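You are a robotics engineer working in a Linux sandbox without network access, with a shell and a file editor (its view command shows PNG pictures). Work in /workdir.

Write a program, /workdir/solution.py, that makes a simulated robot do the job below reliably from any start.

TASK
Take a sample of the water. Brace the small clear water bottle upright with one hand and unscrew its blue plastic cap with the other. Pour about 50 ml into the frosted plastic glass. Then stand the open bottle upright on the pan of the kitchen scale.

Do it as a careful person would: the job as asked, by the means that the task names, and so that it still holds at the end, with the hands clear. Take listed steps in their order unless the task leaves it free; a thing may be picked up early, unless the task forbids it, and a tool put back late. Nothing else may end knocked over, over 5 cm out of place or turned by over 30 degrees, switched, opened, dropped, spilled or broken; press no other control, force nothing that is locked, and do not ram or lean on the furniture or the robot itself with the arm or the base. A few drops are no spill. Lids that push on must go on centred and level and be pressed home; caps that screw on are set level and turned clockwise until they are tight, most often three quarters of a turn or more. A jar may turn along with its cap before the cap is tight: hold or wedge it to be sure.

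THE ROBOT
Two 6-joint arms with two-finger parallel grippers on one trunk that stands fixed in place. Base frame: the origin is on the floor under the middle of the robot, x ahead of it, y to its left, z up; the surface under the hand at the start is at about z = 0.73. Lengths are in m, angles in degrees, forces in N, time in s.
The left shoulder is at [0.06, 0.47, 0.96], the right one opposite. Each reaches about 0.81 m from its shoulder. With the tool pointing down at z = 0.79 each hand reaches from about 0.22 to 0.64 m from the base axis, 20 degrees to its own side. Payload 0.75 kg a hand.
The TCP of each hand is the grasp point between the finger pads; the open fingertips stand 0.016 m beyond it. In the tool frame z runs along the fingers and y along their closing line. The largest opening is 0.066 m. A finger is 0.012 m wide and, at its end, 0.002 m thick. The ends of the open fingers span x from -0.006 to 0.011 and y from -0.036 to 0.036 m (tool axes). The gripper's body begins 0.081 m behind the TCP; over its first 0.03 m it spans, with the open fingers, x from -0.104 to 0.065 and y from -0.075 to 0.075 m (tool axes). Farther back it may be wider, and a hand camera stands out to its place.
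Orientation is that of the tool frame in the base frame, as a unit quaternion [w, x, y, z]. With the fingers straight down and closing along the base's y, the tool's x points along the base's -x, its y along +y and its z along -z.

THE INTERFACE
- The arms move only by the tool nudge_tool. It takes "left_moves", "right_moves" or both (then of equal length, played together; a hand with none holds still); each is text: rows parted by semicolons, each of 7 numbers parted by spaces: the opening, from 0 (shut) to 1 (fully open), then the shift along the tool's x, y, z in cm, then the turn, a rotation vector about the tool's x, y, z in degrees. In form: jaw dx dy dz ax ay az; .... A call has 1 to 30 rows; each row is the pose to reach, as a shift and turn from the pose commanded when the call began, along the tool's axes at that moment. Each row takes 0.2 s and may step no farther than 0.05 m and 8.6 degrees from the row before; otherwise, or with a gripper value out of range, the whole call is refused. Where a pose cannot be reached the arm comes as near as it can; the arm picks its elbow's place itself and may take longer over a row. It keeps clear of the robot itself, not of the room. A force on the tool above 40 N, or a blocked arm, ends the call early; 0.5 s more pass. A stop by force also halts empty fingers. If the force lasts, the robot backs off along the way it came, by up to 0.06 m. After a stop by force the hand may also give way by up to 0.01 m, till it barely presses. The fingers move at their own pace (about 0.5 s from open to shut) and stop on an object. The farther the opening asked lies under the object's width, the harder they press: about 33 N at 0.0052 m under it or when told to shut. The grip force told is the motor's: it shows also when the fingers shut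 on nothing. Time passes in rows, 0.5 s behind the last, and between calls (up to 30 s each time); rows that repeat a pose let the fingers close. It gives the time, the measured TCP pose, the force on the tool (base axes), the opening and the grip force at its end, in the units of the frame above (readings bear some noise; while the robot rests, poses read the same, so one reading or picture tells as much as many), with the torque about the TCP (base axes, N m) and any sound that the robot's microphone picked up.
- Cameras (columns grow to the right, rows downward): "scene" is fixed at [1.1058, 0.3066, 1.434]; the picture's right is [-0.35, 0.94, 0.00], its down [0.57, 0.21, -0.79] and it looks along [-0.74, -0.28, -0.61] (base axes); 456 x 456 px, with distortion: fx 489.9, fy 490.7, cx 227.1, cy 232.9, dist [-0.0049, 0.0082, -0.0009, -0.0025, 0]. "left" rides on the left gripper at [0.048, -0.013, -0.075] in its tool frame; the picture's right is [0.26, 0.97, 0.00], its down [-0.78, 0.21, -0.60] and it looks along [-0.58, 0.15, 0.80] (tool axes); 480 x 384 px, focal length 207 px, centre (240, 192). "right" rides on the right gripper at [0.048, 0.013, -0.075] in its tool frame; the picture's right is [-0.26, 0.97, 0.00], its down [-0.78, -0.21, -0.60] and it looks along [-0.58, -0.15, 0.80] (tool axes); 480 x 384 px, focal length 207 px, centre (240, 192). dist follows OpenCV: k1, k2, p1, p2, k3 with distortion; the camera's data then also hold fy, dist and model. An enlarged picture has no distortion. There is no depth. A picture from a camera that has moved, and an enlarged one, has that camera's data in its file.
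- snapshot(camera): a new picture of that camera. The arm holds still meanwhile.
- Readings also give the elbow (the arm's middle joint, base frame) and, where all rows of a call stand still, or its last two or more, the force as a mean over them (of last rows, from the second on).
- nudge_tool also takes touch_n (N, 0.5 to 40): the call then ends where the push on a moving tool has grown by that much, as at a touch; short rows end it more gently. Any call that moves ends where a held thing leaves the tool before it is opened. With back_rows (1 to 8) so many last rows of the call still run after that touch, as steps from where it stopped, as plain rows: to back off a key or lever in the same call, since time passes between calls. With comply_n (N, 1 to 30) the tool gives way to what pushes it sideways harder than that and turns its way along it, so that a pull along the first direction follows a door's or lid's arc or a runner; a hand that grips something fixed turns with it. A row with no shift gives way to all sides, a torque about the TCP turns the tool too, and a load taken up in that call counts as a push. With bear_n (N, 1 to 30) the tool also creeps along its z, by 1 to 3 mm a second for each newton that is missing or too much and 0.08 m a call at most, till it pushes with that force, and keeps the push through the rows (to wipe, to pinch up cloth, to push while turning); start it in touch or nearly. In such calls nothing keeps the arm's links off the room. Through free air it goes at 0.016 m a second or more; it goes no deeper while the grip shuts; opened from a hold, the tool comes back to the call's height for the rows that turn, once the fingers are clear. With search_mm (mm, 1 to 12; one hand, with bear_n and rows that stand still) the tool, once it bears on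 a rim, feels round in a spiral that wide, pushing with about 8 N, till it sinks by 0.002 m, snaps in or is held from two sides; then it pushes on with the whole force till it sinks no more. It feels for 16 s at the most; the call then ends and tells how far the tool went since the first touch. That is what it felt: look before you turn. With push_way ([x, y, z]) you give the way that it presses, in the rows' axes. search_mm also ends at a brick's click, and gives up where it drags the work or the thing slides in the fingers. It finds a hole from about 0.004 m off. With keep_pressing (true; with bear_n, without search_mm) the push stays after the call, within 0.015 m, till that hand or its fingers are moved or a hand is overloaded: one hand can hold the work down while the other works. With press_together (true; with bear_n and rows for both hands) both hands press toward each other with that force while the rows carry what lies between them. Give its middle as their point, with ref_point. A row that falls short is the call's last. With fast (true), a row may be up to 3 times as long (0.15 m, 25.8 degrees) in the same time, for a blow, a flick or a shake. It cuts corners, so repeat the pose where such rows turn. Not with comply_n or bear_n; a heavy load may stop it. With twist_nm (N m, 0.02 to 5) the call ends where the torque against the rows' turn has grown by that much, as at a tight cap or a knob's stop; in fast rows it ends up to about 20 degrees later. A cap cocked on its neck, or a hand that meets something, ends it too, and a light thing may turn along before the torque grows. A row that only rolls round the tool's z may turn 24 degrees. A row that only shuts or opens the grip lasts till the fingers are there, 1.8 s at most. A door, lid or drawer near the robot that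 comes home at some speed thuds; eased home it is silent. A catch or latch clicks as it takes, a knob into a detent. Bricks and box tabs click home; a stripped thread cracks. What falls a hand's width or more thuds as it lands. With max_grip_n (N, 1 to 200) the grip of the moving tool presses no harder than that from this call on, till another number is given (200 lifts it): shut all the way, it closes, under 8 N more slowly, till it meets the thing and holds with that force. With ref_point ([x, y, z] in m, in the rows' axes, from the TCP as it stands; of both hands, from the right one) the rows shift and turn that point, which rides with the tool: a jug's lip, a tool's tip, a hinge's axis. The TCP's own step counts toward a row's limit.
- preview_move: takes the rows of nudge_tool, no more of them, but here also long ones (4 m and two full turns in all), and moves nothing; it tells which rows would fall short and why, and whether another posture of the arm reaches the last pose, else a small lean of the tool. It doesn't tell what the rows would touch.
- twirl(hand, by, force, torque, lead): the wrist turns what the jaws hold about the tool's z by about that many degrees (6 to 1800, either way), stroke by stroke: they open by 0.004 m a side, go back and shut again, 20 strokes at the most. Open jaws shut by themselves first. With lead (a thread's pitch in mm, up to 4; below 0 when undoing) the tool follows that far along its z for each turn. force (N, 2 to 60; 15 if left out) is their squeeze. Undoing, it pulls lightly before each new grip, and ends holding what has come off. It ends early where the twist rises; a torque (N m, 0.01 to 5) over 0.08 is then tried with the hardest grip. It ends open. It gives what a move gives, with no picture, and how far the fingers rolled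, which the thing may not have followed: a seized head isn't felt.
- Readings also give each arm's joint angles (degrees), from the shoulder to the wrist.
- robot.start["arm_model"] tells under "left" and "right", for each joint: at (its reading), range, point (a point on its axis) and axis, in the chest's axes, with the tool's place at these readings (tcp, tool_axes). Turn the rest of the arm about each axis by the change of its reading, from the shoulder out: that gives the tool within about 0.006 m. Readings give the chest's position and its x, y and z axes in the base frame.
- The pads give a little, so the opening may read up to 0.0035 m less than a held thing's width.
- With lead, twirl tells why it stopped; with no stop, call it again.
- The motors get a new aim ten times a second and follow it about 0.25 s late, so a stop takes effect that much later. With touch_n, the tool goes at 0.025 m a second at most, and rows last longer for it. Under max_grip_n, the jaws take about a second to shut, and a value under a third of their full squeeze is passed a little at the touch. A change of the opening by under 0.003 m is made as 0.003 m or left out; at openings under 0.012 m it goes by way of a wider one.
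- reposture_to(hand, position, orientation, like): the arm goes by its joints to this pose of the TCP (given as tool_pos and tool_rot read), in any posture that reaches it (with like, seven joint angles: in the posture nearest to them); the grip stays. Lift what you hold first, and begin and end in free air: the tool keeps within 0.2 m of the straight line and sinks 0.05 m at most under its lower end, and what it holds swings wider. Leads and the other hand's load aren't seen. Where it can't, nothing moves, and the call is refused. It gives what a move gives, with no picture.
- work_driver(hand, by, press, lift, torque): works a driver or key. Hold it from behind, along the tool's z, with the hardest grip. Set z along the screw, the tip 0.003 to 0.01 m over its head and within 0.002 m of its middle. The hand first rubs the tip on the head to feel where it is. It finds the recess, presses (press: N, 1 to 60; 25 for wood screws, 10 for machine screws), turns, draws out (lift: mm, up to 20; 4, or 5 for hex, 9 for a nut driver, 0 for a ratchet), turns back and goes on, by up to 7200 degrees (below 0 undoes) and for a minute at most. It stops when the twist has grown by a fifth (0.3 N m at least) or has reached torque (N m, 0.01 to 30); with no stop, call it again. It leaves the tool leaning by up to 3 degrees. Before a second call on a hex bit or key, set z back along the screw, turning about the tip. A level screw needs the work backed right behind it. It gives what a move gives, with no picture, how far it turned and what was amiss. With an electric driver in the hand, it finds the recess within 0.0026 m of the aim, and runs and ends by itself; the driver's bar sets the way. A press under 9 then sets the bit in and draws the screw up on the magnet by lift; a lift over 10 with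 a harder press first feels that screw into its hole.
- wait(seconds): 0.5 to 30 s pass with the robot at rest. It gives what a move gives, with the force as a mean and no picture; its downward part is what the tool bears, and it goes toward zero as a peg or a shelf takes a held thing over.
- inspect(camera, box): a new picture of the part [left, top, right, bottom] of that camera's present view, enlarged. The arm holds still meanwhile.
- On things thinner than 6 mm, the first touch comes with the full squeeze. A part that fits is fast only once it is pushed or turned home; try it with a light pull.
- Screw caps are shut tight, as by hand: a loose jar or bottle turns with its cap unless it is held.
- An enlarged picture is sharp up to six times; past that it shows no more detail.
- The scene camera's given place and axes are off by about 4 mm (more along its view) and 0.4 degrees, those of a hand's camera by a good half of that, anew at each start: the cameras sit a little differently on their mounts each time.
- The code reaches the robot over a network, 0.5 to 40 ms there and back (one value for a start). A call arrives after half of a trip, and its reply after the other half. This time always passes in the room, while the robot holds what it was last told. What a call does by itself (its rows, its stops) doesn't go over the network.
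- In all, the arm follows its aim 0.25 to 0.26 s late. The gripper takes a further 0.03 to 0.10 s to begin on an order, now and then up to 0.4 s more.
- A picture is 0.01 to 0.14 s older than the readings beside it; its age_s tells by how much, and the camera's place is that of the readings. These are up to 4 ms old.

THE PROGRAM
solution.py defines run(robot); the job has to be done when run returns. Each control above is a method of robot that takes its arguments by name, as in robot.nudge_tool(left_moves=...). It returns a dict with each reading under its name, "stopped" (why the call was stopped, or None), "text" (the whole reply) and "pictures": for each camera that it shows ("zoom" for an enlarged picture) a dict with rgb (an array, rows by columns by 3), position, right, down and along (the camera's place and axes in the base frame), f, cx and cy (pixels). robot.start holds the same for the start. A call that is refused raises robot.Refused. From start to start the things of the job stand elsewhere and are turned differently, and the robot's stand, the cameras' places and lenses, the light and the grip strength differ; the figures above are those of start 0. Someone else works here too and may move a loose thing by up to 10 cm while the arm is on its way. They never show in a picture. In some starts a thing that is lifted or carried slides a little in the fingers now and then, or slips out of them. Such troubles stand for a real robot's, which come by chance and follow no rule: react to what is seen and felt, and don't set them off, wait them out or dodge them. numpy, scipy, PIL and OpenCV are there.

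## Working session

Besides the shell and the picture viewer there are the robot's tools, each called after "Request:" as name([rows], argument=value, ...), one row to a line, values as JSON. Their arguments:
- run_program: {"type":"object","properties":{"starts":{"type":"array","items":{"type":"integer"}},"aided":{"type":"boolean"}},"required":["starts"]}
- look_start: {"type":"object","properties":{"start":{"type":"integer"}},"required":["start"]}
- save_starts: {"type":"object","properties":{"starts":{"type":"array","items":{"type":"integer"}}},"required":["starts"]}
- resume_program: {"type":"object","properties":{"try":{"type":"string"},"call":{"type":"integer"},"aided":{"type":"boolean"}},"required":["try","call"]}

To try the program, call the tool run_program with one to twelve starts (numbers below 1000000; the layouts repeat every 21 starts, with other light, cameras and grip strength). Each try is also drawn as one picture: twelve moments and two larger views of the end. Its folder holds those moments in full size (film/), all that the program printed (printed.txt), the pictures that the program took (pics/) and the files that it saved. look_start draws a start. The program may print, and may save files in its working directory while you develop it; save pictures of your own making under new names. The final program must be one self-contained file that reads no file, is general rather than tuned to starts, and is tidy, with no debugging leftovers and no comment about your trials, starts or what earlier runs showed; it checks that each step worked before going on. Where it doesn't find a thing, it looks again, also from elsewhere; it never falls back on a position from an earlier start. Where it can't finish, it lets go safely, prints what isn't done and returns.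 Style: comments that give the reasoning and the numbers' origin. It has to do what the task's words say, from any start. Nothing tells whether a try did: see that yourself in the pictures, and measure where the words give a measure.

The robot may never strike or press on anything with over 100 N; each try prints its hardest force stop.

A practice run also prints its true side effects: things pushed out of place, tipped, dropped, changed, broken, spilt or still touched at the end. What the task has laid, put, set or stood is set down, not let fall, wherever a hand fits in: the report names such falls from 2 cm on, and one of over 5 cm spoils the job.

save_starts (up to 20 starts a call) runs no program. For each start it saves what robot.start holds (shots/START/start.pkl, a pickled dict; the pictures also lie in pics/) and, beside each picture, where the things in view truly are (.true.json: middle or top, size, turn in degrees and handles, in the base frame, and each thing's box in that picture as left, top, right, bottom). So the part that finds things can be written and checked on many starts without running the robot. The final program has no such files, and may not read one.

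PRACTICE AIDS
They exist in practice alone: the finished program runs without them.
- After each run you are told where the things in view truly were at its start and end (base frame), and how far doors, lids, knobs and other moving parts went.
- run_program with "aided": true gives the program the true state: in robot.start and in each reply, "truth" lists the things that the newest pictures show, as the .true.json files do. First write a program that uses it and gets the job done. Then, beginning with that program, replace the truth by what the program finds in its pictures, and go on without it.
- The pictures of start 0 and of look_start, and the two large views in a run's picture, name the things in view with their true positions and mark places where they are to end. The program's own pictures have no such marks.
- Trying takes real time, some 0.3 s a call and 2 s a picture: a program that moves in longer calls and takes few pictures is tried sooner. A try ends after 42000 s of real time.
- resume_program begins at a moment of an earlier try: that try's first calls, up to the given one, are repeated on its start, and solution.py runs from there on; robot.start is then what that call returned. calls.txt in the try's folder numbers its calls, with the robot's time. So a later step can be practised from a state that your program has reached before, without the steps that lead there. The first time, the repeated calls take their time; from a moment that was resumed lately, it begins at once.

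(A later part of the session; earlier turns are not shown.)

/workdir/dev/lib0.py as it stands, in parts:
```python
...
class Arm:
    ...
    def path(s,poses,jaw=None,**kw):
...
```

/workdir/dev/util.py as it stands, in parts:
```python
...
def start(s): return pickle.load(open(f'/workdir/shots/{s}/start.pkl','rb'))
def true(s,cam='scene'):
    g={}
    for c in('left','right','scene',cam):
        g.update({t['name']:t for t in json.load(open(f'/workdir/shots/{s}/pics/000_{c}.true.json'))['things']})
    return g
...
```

View /workdir/dev/v.png

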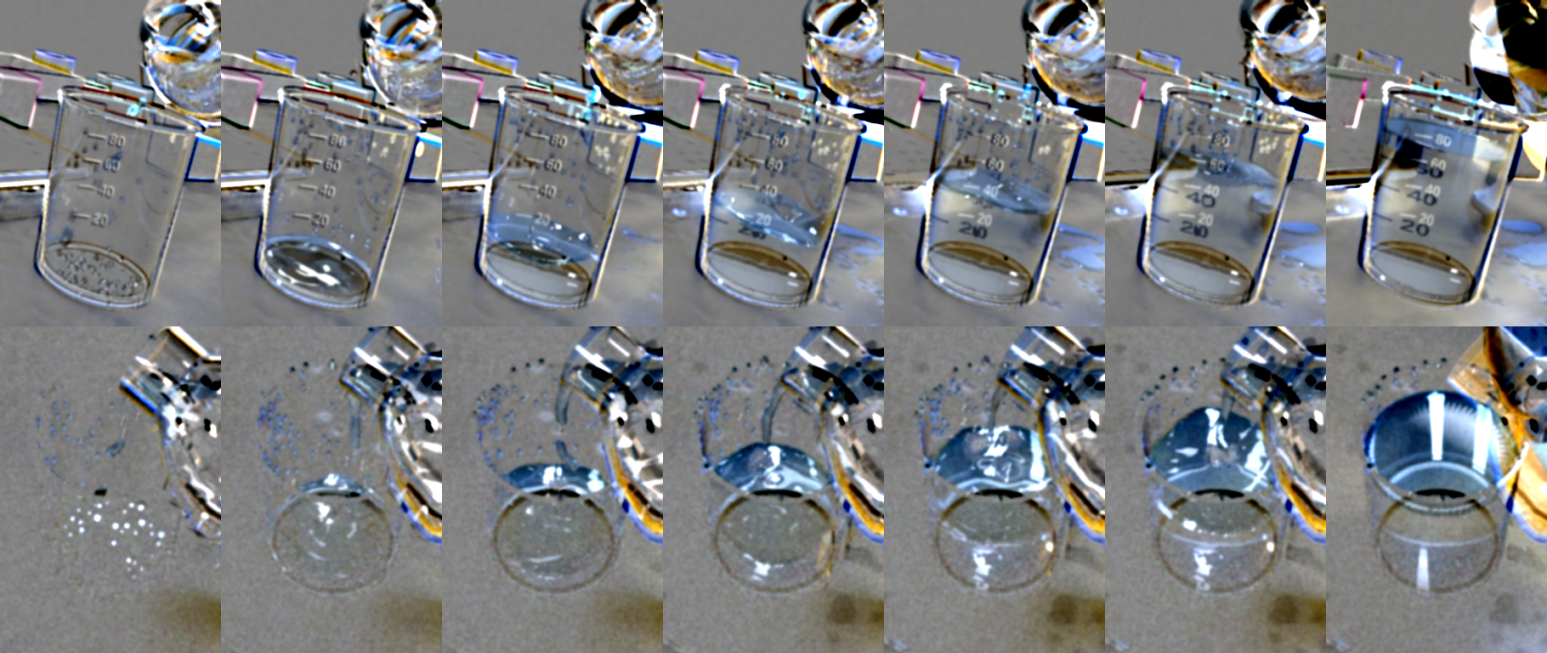

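```bash
cd /workdir; ls; ls dev runs; cat dev/lib1.py
```

```text
dev
pics
runs
shots
solution.py
start0
dev:
__pycache__
cal.txt
lib0.py
lib1.py
m0.png
m12.png
mont.py
state.pkl
summ.py
t1.py
t2.py
t3.py
t4.py
t5.py
t6.py
util.py
v.png
v2.png

runs:
003_start7
004_start8
005_start29
005_start50
005_start8
006_start0
006_start13
006_start4
007_start8
008_start8
009_start8
010_start8
011_start8
import numpy as np, cv2
from scipy.spatial.transform import Rotation
UP=np.array([0,0,1.])
def unit(v): v=np.asarray(v,float); return v/np.linalg.norm(v)
def rot(v): return cv2.Rodrigues(np.asarray(v,float))[0]
def rvec(R): return Rotation.from_matrix(R).as_rotvec()
def q2R(q): return Rotation.from_quat([q[1],q[2],q[3],q[0]]).as_matrix()
def R2q(R):
    x,y,z,w=Rotation.from_matrix(R).as_quat(); return [float(w),float(x),float(y),float(z)]
def frame(az,pitch):
    a,p=np.radians([az,pitch])
    z=np.array([np.cos(a)*np.cos(p),np.sin(a)*np.cos(p),-np.sin(p)])
    y=np.array([-np.sin(a),np.cos(a),0])
    return np.column_stack([np.cross(y,z),y,z])
def proj(c,P):
    d=np.asarray(P,float)-c['position']; z=d@c['along']
    return np.stack([c['cx']+c['f']*(d@c['right'])/z, c['cy']+c.get('fy',c['f'])*(d@c['down'])/z],-1), z
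J6=[0,1,3,4,5,6]
class Kin:
    def __init__(s,start,side):
        m=start['arm_model'][side]
        s.at=np.radians(m['at'])[J6]; s.rng=np.radians(m['range'])[J6]; s.pt=np.array(m['point'])[J6]+start['chest position']; s.ax=np.array([unit(m['axis'][j]) for j in J6])
        s.tcp=np.array(m['tcp'])+start['chest position']
        u,_,vt=np.linalg.svd(np.array(m['tool_axes']).T); s.R=u@vt
    def chain(s,q,err=None):
        R=np.eye(3);t=np.zeros(3);A=np.empty((6,3));P=np.empty((6,3))
        if err is not None:
            q=q+err[:6]; R=rot([err[6],err[7],0]); t=s.pt[0]-R@s.pt[0]+err[8:11]
        for i in range(6):
            A[i]=R@s.ax[i];P[i]=R@s.pt[i]+t
            R=R@rot(s.ax[i]*(q[i]-s.at[i])); t=P[i]-R@s.pt[i]
        return R@s.tcp+t,R@s.R,A,P
    def fk(s,q,err=None): return s.chain(q,err)[:2]
    def ik(s,p,R,q0,err=None,n=60):
        q=np.array(q0,float)
        for _ in range(n):
            pc,Rc,A,P=s.chain(q,err)
            e=np.r_[p-pc,0.2*cv2.Rodrigues(R@Rc.T)[0].ravel()]
            if np.linalg.norm(e)<5e-5: break
            J=np.vstack([np.cross(A,pc-P).T,0.2*A.T])
            dq=J.T@np.linalg.solve(J@J.T+2e-5*np.eye(6),e)
            q=np.clip(q+dq*min(1,0.3/np.abs(dq).max()),s.rng[:,0],s.rng[:,1])
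        return q,np.linalg.norm(e)
BAND=np.radians([0.1,0.8,0.4,0.2,0.25,0.15])
DEAD=np.radians(0.12)
class Arm:
    def __init__(s,W,side):
        s.robot=W.robot;s.side=side;s.W=W; s.K=Kin(W.robot.start,side); s.err=np.zeros(17)
        s.cmd=s.read(); s.jaw=1.0; s.aim=s.q; s.mid=np.radians([0,-.6,0,0,0,0]); s.way=np.zeros(6)
    def read(s): return np.array(s.W.last[s.side+'_tool_pos']),q2R(s.W.last[s.side+'_tool_rot'])
    q=property(lambda s:np.radians(s.W.last[s.side+'_joint angles'])[J6])
    gap=property(lambda s:s.W.last[s.side+'_finger_gap'])
    def pose(s): return s.K.fk(s.q,s.err)
    def log(s,tag=''):
        r=s.W.last; p,R=s.pose(); pa,Ra=s.K.fk(s.aim,s.err)
        print(f"{tag} t={r['time_s']} {s.side[0]} p={p} e={np.round((p-pa)*1000,1)} {np.round(np.degrees(rvec(R@Ra.T)),1)} lag={np.round(np.degrees(s.K.ik(*s.cmd,s.q)[0]-s.q),1)} F={r[s.side+'_contact_force']} gap={s.gap} gf={r[s.side+'_finger_force']} q={np.round(np.degrees(s.q))} {r['stopped'] or ''}")
    def extra(s,r):
        t=[l for l in r['text'].split('\n') if not l.startswith(('time_s','left_','right_','chest','left joints allow','right joints allow'))]
        if t: print('   TEXT',t)
    def play(s,qs,jaw=None,**kw):
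        """qs: wanted joint readings; the dead band is added here"""
        if jaw is not None: s.jaw=jaw
        for k in range(0,len(qs),30):
            q0=s.q; prev=q0; part=[]; 
            for q in qs[k:k+30]:
                d=q-prev; big=np.abs(d)>DEAD; s.way=np.where(big,np.sign(d),s.way); prev=np.where(big,q,prev)
                qc=q+s.mid+s.way*BAND; part.append(s.K.fk(qc))
            cp,cR=s.cmd
            rows=['%.4f '%s.jaw+' '.join('%.3f'%x for x in np.r_[100*cR.T@(p-cp),np.degrees(rvec(cR.T@R))]) for p,R in part]
            r=s.robot.nudge_tool(**{s.side+'_moves':'; '.join(rows)},**kw); s.W.last=r; s.cmd=part[-1]; s.extra(r)
            open('lag.txt','a').write(' '.join(map(str,[s.side,r['time_s'],s.gap,*np.degrees(np.r_[q0,s.q,qc,q,s.way]).round(2)]))+'\n')
            if r['stopped']: s.cmd=s.read(); s.aim=s.q; break
            e=q-s.q; s.mid=np.clip(s.mid+np.where((e*s.way>0)|((s.q-q0)*s.way>DEAD),0.8*e,0),-.07,.07)
        return r
    def follow(s,poses,jaw=None,hold=1,**kw):
        qs=[];q=s.aim
        for p,R in poses:
            q,e=s.K.ik(p,R,q,s.err); qs.append(q)
            if e>1e-3: print('IK miss',e,p)
        s.aim=q
        return s.play(qs+[q]*hold,jaw,**kw)
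    def move(s,p=None,R=None,jaw=None,step=0.025,turn=6,**kw):
        p0,R0=s.K.fk(s.aim,s.err)
        p=p0 if p is None else np.array(p,float); R=R0 if R is None else R
        w=rvec(R@R0.T); n=max(1,int(np.ceil(max(np.linalg.norm(p-p0)/step,np.degrees(np.linalg.norm(w))/turn))))
        return s.follow([(p0+(p-p0)*k/n,rot(w*k/n)@R0) for k in range(1,n+1)],jaw,**kw)
    def settle(s,tol=0.0015,n=6):
        for i in range(n):
            p,R=s.pose(); pa,Ra=s.K.fk(s.aim,s.err)
            if np.linalg.norm(p-pa)<tol and np.linalg.norm(rvec(R@Ra.T))<0.012: break
            s.play([s.aim]*2)
        return i
    def roll(s,deg,rise=0,step=7.5,**kw):
        p0,R0=s.K.fk(s.aim,s.err); n=int(np.ceil(abs(deg)/step))
        return s.follow([(p0-R0[:,2]*rise*k/n,R0@rot([0,0,np.radians(deg)*k/n])) for k in range(1,n+1)],**kw)
    def swing(s,p,R,seed):
        q,e=s.K.ik(p,R,seed,s.err); pr,Rr=s.K.fk(q); like=np.insert(np.degrees(q),2,0)
        r=s.robot.reposture_to(hand=s.side,position=[float(x) for x in pr],orientation=R2q(Rr),like=[float(x) for x in like]); s.W.last=r; s.extra(r)
        s.cmd=(pr,Rr); s.aim=q; s.way[:]=0
        return r
class World:
    def __init__(s,robot):
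        s.robot=robot;s.last=robot.start
        s.L=Arm(s,'left');s.R=Arm(s,'right')
    def wait(s,t): s.last=s.robot.wait(seconds=t); return s.last
    def snap(s,cam):
        r=s.robot.snapshot(camera=cam); s.r=r; return r['pictures'][cam]
    def zoom(s,cam,c,P,half):
        uv,z=proj(c,P); h=half*c['f']/z; H,Wd=c['rgb'].shape[:2]
        box=[int(max(0,uv[0]-h)),int(max(0,uv[1]-h)),int(min(Wd,uv[0]+h)),int(min(H,uv[1]+h))]
        r=s.robot.inspect(camera=cam,box=box); s.r=r; return r['pictures']['zoom']
    def fix(s,A,c):
        p0,R0=A.K.fk(A.q); p1,R1=A.pose(); M=R1@R0.T; c=dict(c); c['position']=p1+M@(c['position']-p0)
        for k in('right','down','along'): c[k]=M@c[k]
        return c
def truth(r): return {t['name']:t for t in r['truth']}
def known8(W):
    W.L.err[:11]=np.r_[np.radians([1.54,-0.03,-0.33,-2.82,-2.39,-1.07,.03,.12]),-.00725,.0044,0]
    W.R.err[:11]=np.r_[np.radians([-1.64,.25,-1.11,5.83,1.32,-1.54,.3,.34]),.0004,-.0048,.001]
def show(r,names=('still water bottle','bottle cap')):
    g=truth(r); print('   TRUE',[(g[n]['centre'],g[n]['yaw'],g[n]['tilt']) for n in names if n in g])
```

```bash
cd /workdir; cat dev/util.py dev/mont.py dev/t1.py; cat dev/t4.py; cat solution.py; cat runs/008_start8/solution.py
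```

```text
import json,pickle,numpy as np,cv2
from PIL import Image
def load(path):
    path=path.replace('.png','')
    c=json.load(open(path+'.json'))
    for k in('position','right','down','along','dist'):
        if k in c:c[k]=np.array(c[k],float)
    c['rgb']=np.array(Image.open(path+'.png').convert('RGB'));return c
def start(s): return pickle.load(open(f'/workdir/shots/{s}/start.pkl','rb'))
def true(s,cam='scene'):
    g={}
    for c in('left','right','scene',cam):
        g.update({t['name']:t for t in json.load(open(f'/workdir/shots/{s}/pics/000_{c}.true.json'))['things']})
    return g
def save(a,p): Image.fromarray(np.clip(a,0,255).astype(np.uint8)).save(p)
def grid(ims,cols,p,scale=1):
    ims=[np.dstack([i]*3) if i.ndim==2 else i for i in ims]
    h=max(i.shape[0] for i in ims);w=max(i.shape[1] for i in ims)
    G=np.zeros((h*((len(ims)+cols-1)//cols),w*cols,3),np.uint8)
    for k,i in enumerate(ims): G[k//cols*h:k//cols*h+i.shape[0],k%cols*w:k%cols*w+i.shape[1]]=np.clip(i,0,255)
    if scale!=1: G=cv2.resize(G,None,fx=scale,fy=scale,interpolation=cv2.INTER_AREA if scale<1 else cv2.INTER_CUBIC)
    save(G,p)
import sys
from PIL import Image, ImageDraw
import os
def mont(files,out,cols=4,scale=1.0):
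    ims=[Image.open(f).convert('RGB') for f in files]
    ims=[i.resize((int(i.width*scale),int(i.height*scale)),Image.LANCZOS) for i in ims]
    w=max(i.width for i in ims);h=max(i.height for i in ims)
    rows=(len(ims)+cols-1)//cols
    W=Image.new('RGB',(w*min(cols,len(ims)),h*rows))
    for k,(i,f) in enumerate(zip(ims,files)):
        ImageDraw.Draw(i).text((3,3),os.path.basename(f),fill='red')
        W.paste(i,((k%cols)*w,(k//cols)*h))
    W.save(out)
if __name__=='__main__':
    mont(sys.argv[4:],sys.argv[1],int(sys.argv[2]),float(sys.argv[3]))
import sys; sys.path.insert(0,'/workdir/dev')
from util import *; from lib0 import *
from scipy.optimize import least_squares
np.set_printoptions(suppress=True,precision=4,linewidth=200)
th=np.linspace(0,2*np.pi,72,endpoint=False); circ=np.c_[np.cos(th),np.sin(th),0*th]
D=circ[::2,:2]
def capfit(c,P0):
    hsv=cv2.cvtColor(c['rgb'],cv2.COLOR_RGB2HSV)
    m=((hsv[...,0]>95)&(hsv[...,0]<112)&(hsv[...,1]>95)&(hsv[...,2]>90)).astype(np.uint8)
    m=cv2.morphologyEx(m,cv2.MORPH_OPEN,np.ones((3,3)))
    n,l,st,ce=cv2.connectedComponentsWithStats(m); uv,_=proj(c,P0)
    k=1+np.argmin(np.linalg.norm(ce[1:]-uv,axis=1)+1e3*(st[1:,4]<80))
    pts=np.argwhere(l==k)[:,::-1]+0.5; sup=(pts@D.T).max(0)+0.3
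    def res(P):
        M=np.vstack([P+0.015*circ+[0,0,.0075],P+0.015*circ-[0,0,.008]]); return (proj(c,M)[0]@D.T).max(0)-sup
    r=least_squares(res,P0,x_scale=0.001,loss='soft_l1'); return r.x,np.abs(r.fun).mean()
B=np.array([0.37,-0.118,0.918])
for f in ['000_scene','005_right','020_right','028_left','044_left','046_zoom']:
    c=load('runs/004_start8/pics/'+f); P,e=capfit(c,B)
    print(f,(P-B)*1000,e,'ang',np.degrees(np.cross(unit(P-c['position']),unit(B-c['position']))),'range',np.linalg.norm(P-c['position']),np.linalg.norm(B-c['position']))
import sys; sys.path.insert(0,'/workdir/dev')
from util import *; from lib0 import *
from scipy.optimize import least_squares
np.set_printoptions(suppress=True,precision=2,linewidth=200)
th=np.linspace(0,2*np.pi,24,endpoint=False); circ=np.c_[np.cos(th),np.sin(th),0*th]
def cube(x,y,yaw):
    v=np.array([[a,b,c] for a in(-1,1) for b in(-1,1) for c in(-1,1)])*0.0195
    return v@rot([0,0,np.radians(yaw)]).T+[x,y,.75]
B=np.array([.37,-.118,.918])
LM={'blue':(cube(.555,.345,-78),(106,122,110,40)),'green':(cube(.68,.262,0),(55,85,80,35)),'red':(cube(.35,.6,0),(172,188,120,50)),
 'cap':(np.vstack([B+.015*circ+[0,0,.0075],B+.015*circ-[0,0,.008]]),(97,108,100,100))}
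def hullc(uv):
    m=cv2.moments(cv2.convexHull(np.float32(uv))); return np.array([m['m10'],m['m01']])/max(m['m00'],1e-6),m['m00']
def blobs(rgb,t):
    h=cv2.cvtColor(cv2.GaussianBlur(rgb,(0,0),.7),cv2.COLOR_RGB2HSV).astype(int)
    H=np.where(h[...,0]<9,h[...,0]+180,h[...,0])
    m=np.uint8((H>=t[0])&(H<=t[1])&(h[...,1]>t[2])&(h[...,2]>t[3]))
    m=cv2.morphologyEx(m,cv2.MORPH_OPEN,np.ones((3,3)))
    n,l,st,ce=cv2.connectedComponentsWithStats(m); return [(ce[k]+.5,st[k,4]) for k in range(1,n) if st[k,4]>25 and st[k,0]>0 and st[k,1]>0 and st[k,0]+st[k,2]<480 and st[k,1]+st[k,3]<384]
def grav(K,q):
    p,R,J,P=K.fk(q,True); A=J[3:].T
    ms=[((P[1]+P[3])/2,.8,3),((P[3]+P[5])/2,.6,4),(P[5],.2,5),(p-R[:,2]*.11-R[:,0]*.01,.7,7)]
    return np.array([sum(m*9.81*np.cross(c-P[i],[0,0,-1])@A[i] for c,m,n in ms if i<n) for i in range(7)])
for run in sys.argv[1:]:
  st,data=pickle.load(open(f'runs/{run}/cal.pkl','rb'))
  g=truth(st); o=np.array(g['kitchen scale pan']['top'])-[.61,.118,.748]; B=np.array(g['still water bottle']['centre'])+[0,0,.092]
  LM={'blue':(cube(.555,.345,-78)+o,(106,122,110,40)),'green':(cube(.68,.262,0)+o,(55,90,60,30)),'red':(cube(.35,.6,0)+o,(172,188,120,50)),
   'cap':(np.vstack([B+.015*circ+[0,0,.0075],B+.015*circ-[0,0,.008]]),(97,108,100,100))}
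  for side in('left','right'):
    K=Kin(st,side); D=[d for d in data if d[0]==side]
    bl=[{k:blobs(d[4]['rgb'],LM[k][1]) for k in LM} for d in D]
    G=[grav(K,np.radians(d[1])) for d in D]
    def cam(i,x):
        d=D[i]; q=np.radians(d[1]); p0,R0=K.fk(q)
        dq=np.radians(x[:7]+x[7:14]*G[i]+x[26:33]*np.tanh(G[i]/.03)+x[33:40]*(q-K.at)+x[40:47]*np.sin(q)+x[47:54]*np.cos(q))
        p1,R1=K.fk(q+dq)
        Rb=rot(np.radians(x[14:17])); p1=Rb@(p1-K.pt[0])+K.pt[0]+x[17:20]/1000; R1=Rb@R1
        p1=p1+R1@x[23:26]/1000; R1=R1@rot(np.radians(x[20:23]))
        M=R1@R0.T; c=dict(d[4]); c['position']=p1+M@(c['position']-p0)
        for k in('right','down','along'): c[k]=M@c[k]
        return c
    def match(x,gate,tol):
        ms=[]
        for i in range(len(D)):
            c=cam(i,x)
            for k in LM:
                uv,z=proj(c,LM[k][0])
                if z.min()<.03 or not bl[i][k]: continue
                u,a=hullc(uv); cand=[b for b in bl[i][k] if abs(np.log(b[1]/a))<tol]
                if not cand: continue
                b=min(cand,key=lambda b:np.linalg.norm(b[0]-u))
                if np.linalg.norm(b[0]-u)<gate: ms.append((i,k,b[0]))
        return ms
    def fit(x0,sig,ms,fs):
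        idx=np.nonzero(sig)[0]
        def res(v):
            x=np.zeros(54);x[idx]=v; cs=[cam(i,x) for i in range(len(D))]
            return np.concatenate([(hullc(proj(cs[i],LM[k][0])[0])[0]-u) for i,k,u in ms]+[v/sig[idx]])
        r=least_squares(res,x0[idx]+.013,loss='soft_l1',f_scale=fs,diff_step=None,jac=lambda v:np.array([(res(v+.03*e)-res(v-.03*e))/.06 for e in np.eye(len(v))]).T,max_nfev=12); x=np.zeros(54);x[idx]=r.x
        e=np.linalg.norm(r.fun[:2*len(ms)].reshape(-1,2),axis=1); return x,e
    j=np.array([1,1,0,1,1,1,1.]); s0=np.zeros(54); s0[:7]=3*j; s0[14:20]=[.5,.5,.2,5,5,5]; s0[20:23]=.25; s0[23:26]=2.3
    x=np.zeros(54)
    for gate in(60,25,10,5): ms=match(x,gate,.4 if gate>20 else .3); x,e=fit(x,s0,ms,gate/10)
    print(run,side,len(ms),'offsets',x[:7],'base',x[14:20],'cam',x[20:26],'med %.2f rms %.2f'%(np.median(e),np.sqrt((e**2).mean())))
    for name,sl,v in(('compl',slice(7,14),2*j),('backlash',slice(26,33),j)):
        s=s0.copy(); s[sl]=v; y,e=fit(x,s,ms,1.2); print('   ',name,y[:7],y[sl],'med %.2f rms %.2f'%(np.median(e),np.sqrt((e**2).mean())))
import sys; sys.path.insert(0,'/workdir/dev')
from lib1 import *
import pickle
def run(robot):
    np.set_printoptions(suppress=True,precision=4,linewidth=250)
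    S=pickle.load(open('/workdir/dev/state.pkl','rb')); now=robot.start; robot.start=S['start']
    W=World(robot); W.last=now; L,R=W.L,W.R; known8(W)
    for A,k in((L,'L'),(R,'R')): A.cmd,A.aim,A.mid,A.way,A.jaw=S[k]
    a_t,m_t,po=S['a_t'],S['m_t'],S['po']
    g=truth(robot.start); G=np.array(g['frosted plastic glass']['centre'])
    R.cmd=R.read(); R.aim=R.q; R.move(jaw=1)
    p,Rg=L.pose(); L.move(p+[0,0,.09]); L.log('lift')
    W.snap('left'); show(W.r)
    be=np.radians(-95); d=np.array([np.cos(be),np.sin(be),0]); h=np.cross(UP,d)
    Ru=frame(-30,5); v=Ru@a_t; Ru=rot(np.cross(v,UP))@Ru
    def pose(th):
        t=np.radians(th); M=rot(h*t); Rr=M@Ru
        lip=np.r_[G[:2],max(.818,.75+.192*np.cos(t)+.019*np.sin(t))]-0.008*d
        return lip-M@d*0.012-Rr@m_t,Rr
    p,Rr=pose(45); L.move(p+[-.03,0,.09],Ru); L.log('there'); L.move(p+[0,0,.02],Rr); L.move(p); L.settle(); L.log('45')
    def eye(az,el,dist,pitch):
        Fo=frame(az,pitch); e=G-dist*frame(az,el)[:,2]; return e-Fo@[.048,.013,-.075],Fo
    po,Fo=eye(55,15,.24,28)
    R.swing(po+[-.02,-.08,.1],Fo,np.radians([50,40,90,0,-25,0])); R.move(po); R.settle(); R.log('obs')
    cr=W.snap('right'); cs=W.snap('scene'); cr=W.fix(R,cr)
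    L.follow([pose(t) for t in range(48,77,3)])
    W.zoom('right',cr,G+[0,0,.012],.065); W.zoom('scene',cs,G+[0,0,.01],.065)
    for th in (79,81,82,83,84,85,86):
        L.move(*pose(th),turn=2,step=.005,hold=0); L.log(str(th))
        for k in range(3):
            W.zoom('right',cr,G+[0,0,.012],.065); 
            if k==0: show(W.r); W.zoom('scene',cs,G+[0,0,.01],.065)
            if k<2: W.wait(1)
    L.follow([pose(t) for t in range(82,44,-4)]); W.zoom('right',cr,G+[0,0,.012],.065); W.zoom('scene',cs,G+[0,0,.01],.065)
    for el,pitch in((6,15),(25,35),(40,65),(55,75)):
        po,Fo=eye(55,el,.24,pitch)
        if pitch==65: R.move(R.pose()[0]+[0,-.05,.05]); R.swing(po,Fo,np.radians([57,20,100,0,40,0]))
        else: R.move(po,Fo)
        cr=W.fix(R,W.snap('right')); W.zoom('right',cr,G,.055)
import sys; sys.path.insert(0,'/workdir/dev')
from lib1 import *
import pickle
def run(robot):
    np.set_printoptions(suppress=True,precision=4,linewidth=250)
    W=World(robot); L,R=W.L,W.R; known8(W)
    g=truth(robot.start); b=np.array(g['bottle cap']['centre']); G=np.array(g['frosted plastic glass']['centre'])
    azr=np.degrees(np.arctan2(b[1]+.47,b[0]-.06))
    R.swing(b+[0,0,0.12],frame(azr-150,90),R.q); R.log('above')
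    az=np.degrees(np.arctan2(b[1]-.47,b[0]-.06)); F=frame(az,5)
    P=np.r_[b[:2],0.835]
    L.swing(P-F[:,2]*0.10+[0,0,.04],F,np.radians([62,37,114,0,-52,0])); L.log('L')
    L.move(P-F[:,2]*0.05); L.log('L'); print(L.settle()); L.log('L')
    L.move(P+F[:,2]*0.005,step=0.006); L.log('in')
    W.snap('left'); show(W.r)
    L.move(jaw=0,hold=8,max_grip_n=20); L.log('grip')
    W.snap('left'); show(W.r); b=np.array(truth(W.r)['bottle cap']['centre']); bb=np.array(truth(W.r)['still water bottle']['centre'])
    p,Rg=L.pose(); a=unit(b-bb); a_t=Rg.T@a; m_t=Rg.T@(b+a*0.004-p); print(a_t,m_t)
    R.move(b+[0,0,.04]); R.log('above')
    R.move(b+[0,0,.011],step=.01); R.log('down');print(R.settle()); R.log('down')
    for k in range(3):
        R.move(jaw=0,hold=8,max_grip_n=25); R.log('grip')
        R.roll(-300,0.002); R.log('rolled'); L.log('L')
        W.snap('left'); show(W.r)
        R.move(R.K.fk(R.aim,R.err)[0]+[0,0,.006],step=.002,hold=2); R.log('pull'); L.log('L')
        W.snap('left'); show(W.r); g=truth(W.r)
        if g['bottle cap']['centre'][2]-g['still water bottle']['centre'][2]>0.0995: break
        R.move(R.K.fk(R.aim,R.err)[0]-[0,0,.006],step=.002)
        R.move(jaw=0.65,hold=3); R.roll(300); R.log('back')
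    R.move(b+[0,0,.06],step=.01); R.log('off'); W.snap('left'); show(W.r)
    C=np.array([.42,-.28,.73])
    R.move(C+[0,0,.24]); R.roll(150); R.move(C+[0,0,.04]); R.log('cap'); R.move(C+[0,0,.019],step=.005); R.log('cap');  R.settle(); R.log('cap'); W.snap('right'); show(W.r)
    R.move(jaw=0.8,hold=4); R.move(C+[0,0,.2]); W.snap('right'); show(W.r)
    # observer
    Fo=frame(55,22); eye=G+[0,0,.05]-0.22*unit(Fo[:,2]*[1,1,0]); po=eye-Fo@[.048,.013,-.075]
    R.move(jaw=1)
    R.swing(po+[0,0,.15],Fo,np.radians([50,40,90,0,-25,0])); R.log('obs')
    pickle.dump(dict(L=(L.cmd,L.aim,L.mid,L.way,L.jaw),R=(R.cmd,R.aim,R.mid,R.way,R.jaw),a_t=a_t,m_t=m_t,start=robot.start,po=po),open('/workdir/dev/state.pkl','wb'))
```

```bash
cd /workdir; python dev/mont.py dev/v.png 5 0.75 $(for i in $(seq 0 19); do echo shots/$i/pics/000_scene.png; done); python - <<'E'
import sys; sys.path.insert(0,'dev')
from util import *
np.set_printoptions(suppress=True,precision=3,linewidth=200)
for s in range(21):
    g=true(s); st=start(s)
    print(s,'B',np.round(g['still water bottle']['centre'][:2],3),'G',np.round(g['frosted plastic glass']['centre'][:2],3),'P',np.round(g['kitchen scale pan']['top'],3) if 'kitchen scale pan' in g else None,'L',np.round(st['left_tool_pos'],2),'R',np.round(st['right_tool_pos'],2), np.round(st['pictures']['scene']['position'],2),round(st['pictures']['scene']['f']))
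print(json.dumps(true(0),indent=0)[:3000])
print(start(0)['arm_model']['left'])
E
```

```text
0 B [ 0.479 -0.165] G [0.501 0.269] P [0.66  0.118 0.748] L [0.34 0.11 1.03] R [ 0.37 -0.2   1.03] [1.11 0.31 1.43] 490
1 B [ 0.576 -0.134] G [0.492 0.242] P [0.66  0.118 0.748] L [0.26 0.12 1.1 ] R [ 0.32 -0.72  1.01] [ 1.19 -0.49  1.58] 351
2 B [0.403 0.024] G [0.393 0.204] P [0.61  0.118 0.748] L [0.33 0.26 1.12] R [ 0.28 -0.07  1.07] [0.83 0.59 1.43] 558
3 B [ 0.563 -0.117] G [0.376 0.169] P [0.61  0.118 0.748] L [0.27 0.1  1.06] R [ 0.32 -0.72  1.05] [ 0.53 -1.02  1.56] 514
4 B [ 0.422 -0.141] G [0.452 0.172] P [0.61  0.068 0.748] L [0.33 0.13 1.03] R [ 0.32 -0.15  1.03] [0.73 0.48 1.52] 516
5 B [ 0.523 -0.162] G [0.394 0.16 ] P [0.66  0.118 0.748] L [0.33 0.13 1.03] R [ 0.37 -0.2   1.03] [0.9  0.36 1.52] 467
6 B [ 0.515 -0.133] G [0.387 0.165] P [0.61  0.118 0.748] L [0.28 0.08 1.06] R [ 0.32 -0.73  1.07] [ 0.73 -0.81  1.7 ] 610
7 B [ 0.453 -0.029] G [0.357 0.   ] P [0.61  0.068 0.748] L [0.32 0.14 1.03] R [ 0.31 -0.17  1.05] [ 0.3  -0.7   1.36] 516
8 B [ 0.37  -0.118] G [0.464 0.132] P [0.61  0.118 0.748] L [0.28 0.08 1.05] R [ 0.33 -0.13  1.03] [0.9  0.4  1.46] 460
9 B [ 0.437 -0.057] G [0.348 0.144] P [0.61  0.168 0.748] L [0.32 0.16 1.07] R [ 0.34 -0.09  1.03] [ 0.72 -0.55  1.36] 515
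10 B [0.335 0.016] G [0.353 0.18 ] P [0.61  0.118 0.748] L [0.29 0.2  1.13] R [ 0.28 -0.06  1.05] [ 0.86 -0.25  1.54] 476
11 B [ 0.342 -0.067] G [0.441 0.177] P [0.61  0.068 0.748] L [0.27 0.12 1.07] R [ 0.27 -0.1   1.09] [0.77 0.61 1.42] 564
12 B [ 0.397 -0.067] G [0.362 0.029] P [0.61  0.068 0.748] L [0.27 0.11 1.1 ] R [ 0.31 -0.17  1.09] [ 0.47 -1.    2.16] 610
13 B [ 0.466 -0.17 ] G [0.419 0.054] P [0.61  0.068 0.748] L [0.28 0.08 1.09] R [ 0.34 -0.25  1.07] [0.64 0.37 1.59] 508
14 B [ 0.431 -0.112] G [0.36  0.031] P [0.61  0.068 0.748] L [0.34 0.1  1.03] R [ 0.26 -0.12  1.08] [ 0.73 -0.34  1.62] 550
15 B [ 0.537 -0.165] G [0.326 0.076] P [0.61  0.068 0.748] L [0.35 0.08 1.03] R [ 0.3  -0.19  1.1 ] [1.13 0.59 2.19] 610
16 B [ 0.356 -0.112] G [0.365 0.202] P [0.61  0.118 0.748] L [0.33 0.12 1.03] R [ 0.33 -0.12  1.03] [0.68 0.46 1.62] 504
17 B [ 0.339 -0.116] G [0.455 0.156] P [0.61  0.068 0.748] L [0.33 0.13 1.06] R [ 0.32 -0.16  1.06] [0.93 0.51 1.87] 610
18 B [ 0.317 -0.115] G [0.395 0.131] P [0.61  0.068 0.748] L [0.33 0.14 1.03] R [ 0.32 -0.15  1.03] [0.8  0.41 1.54] 481
19 B [ 0.546 -0.194] G [ 0.452 -0.067] P [0.61  0.068 0.748] L [0.35 0.04 1.03] R [ 0.41 -0.32  1.08] [0.74 0.52 1.34] 482
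20 B [ 0.458 -0.02 ] G [0.462 0.113] P [0.66  0.118 0.748] L [0.26 0.13 1.08] R [ 0.28 -0.08  1.06] [0.33 0.97 1.62] 610
{
"still water bottle": {
"name": "still water bottle",
"centre": [
0.479,
-0.165,
0.826
],
"size": [
0.062,
0.062,
0.192
],
"yaw": -103.0,
"tilt": 0,
"foot_top_z": [
0.73,
0.922
],
"box": [
96,
212,
138,
292
]
},
"frosted plastic glass": {
"name": "frosted plastic glass",
"centre": [
0.501,
0.269,
0.763
],
"size": [
0.058,
0.058,
0.066
],
"yaw": -34.0,
"tilt": 0,
"foot_top_z": [
0.73,
0.796
],
"box": [
313,
311,
348,
358
]
},
"kitchen scale pan": {
"name": "kitchen scale pan",
"top": [
0.66,
0.118,
0.748
],
"size": [
0.146,
0.14
],
"yaw": 0.0
},
"bottle cap": {
"name": "bottle cap",
"centre": [
0.479,
-0.165,
0.918
],
"size": [
0.03,
0.03,
0.016
],
"yaw": -103.0,
"tilt": 0,
"foot_top_z": [
0.91,
0.925
],
"box": [
101,
202,
119,
217
]
},
"plastic spoon": {
"name": "plastic spoon",
"centre": [
0.317,
-0.446,
0.785
],
"size": [
0.133,
0.033,
0.016
],
"yaw": -149.0,
"tilt": 52,
"foot_top_z": [
0.727,
0.843
],
"box": [
43,
184,
52,
193
]
},
"large plastic mug": {
"name": "large plastic mug",
"centre": [
0.301,
-0.44,
0.773
],
"size": [
0.119,
0.09,
0.085
],
"yaw": 120.0,
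"tilt": 0,
"foot_top_z": [
0.73,
0.815
],
"box": [
31,
174,
84,
220
]
},
"kitchen scale": {
"name": "kitchen scale",
"centre": [
0.66,
0.1,
0.739
],
"size": [
0.17,
0.22,
0.018
],
"yaw": 0.0,
"tilt": 0,
"foot_top_z": [
0.73,
0.748
],
"box": [
127,
333,
282,
451
]
},
"wooden cube": {
"name": "wooden cube",
"centre": [
0.605,
0.345,
0.75
],
"size": [
0.04,
0.04,
0.04
],
"yaw": -78.0,
"tilt": 0,
"foot_top_z": [
0.73,
0.77
],
"box": [
347,
383,
377,
421
]
}
}
{'at': [52.4, 19.59, 0.0, 69.59, 0.1, 91.54, 52.31], 'range': [[-175.0, 175.0], [-104.0, 70.0], [0.0, 0.0], [2.0, 178.0], [-175.0, 175.0], [-105.0, 126.0], [-175.0, 175.0]], 'point': [[0.06, 0.47, -0.048], [0.06, 0.47, 0.0], [0.06, 0.47, 0.0], [0.1556, 0.3459, 0.2627], [0.2776, 0.1874, 0.2655], [0.3386, 0.1082, 0.267], [0.3377, 0.1091, 0.1622]], 'axis': [[0.0, 0.0, -1.0], [0.7923, 0.6101, 0.0], [0.0, 0.0, 0.0], [0.7923, 0.6101, 0.0], [-0.61, 0.7922, -0.0144], [0.7923, 0.6101, -0.0018], [0.0091, -0.0088, 0.9999]], 'slides': [False, False, False, False, False, False, False], 'tcp': [0.3369, 0.1099, 0.0673], 'tool_axes': [[-1.0, 0.0008, 0.0083], [0.0008, 1.0, 0.0088], [-0.0083, 0.0088, -0.9999]]}
```

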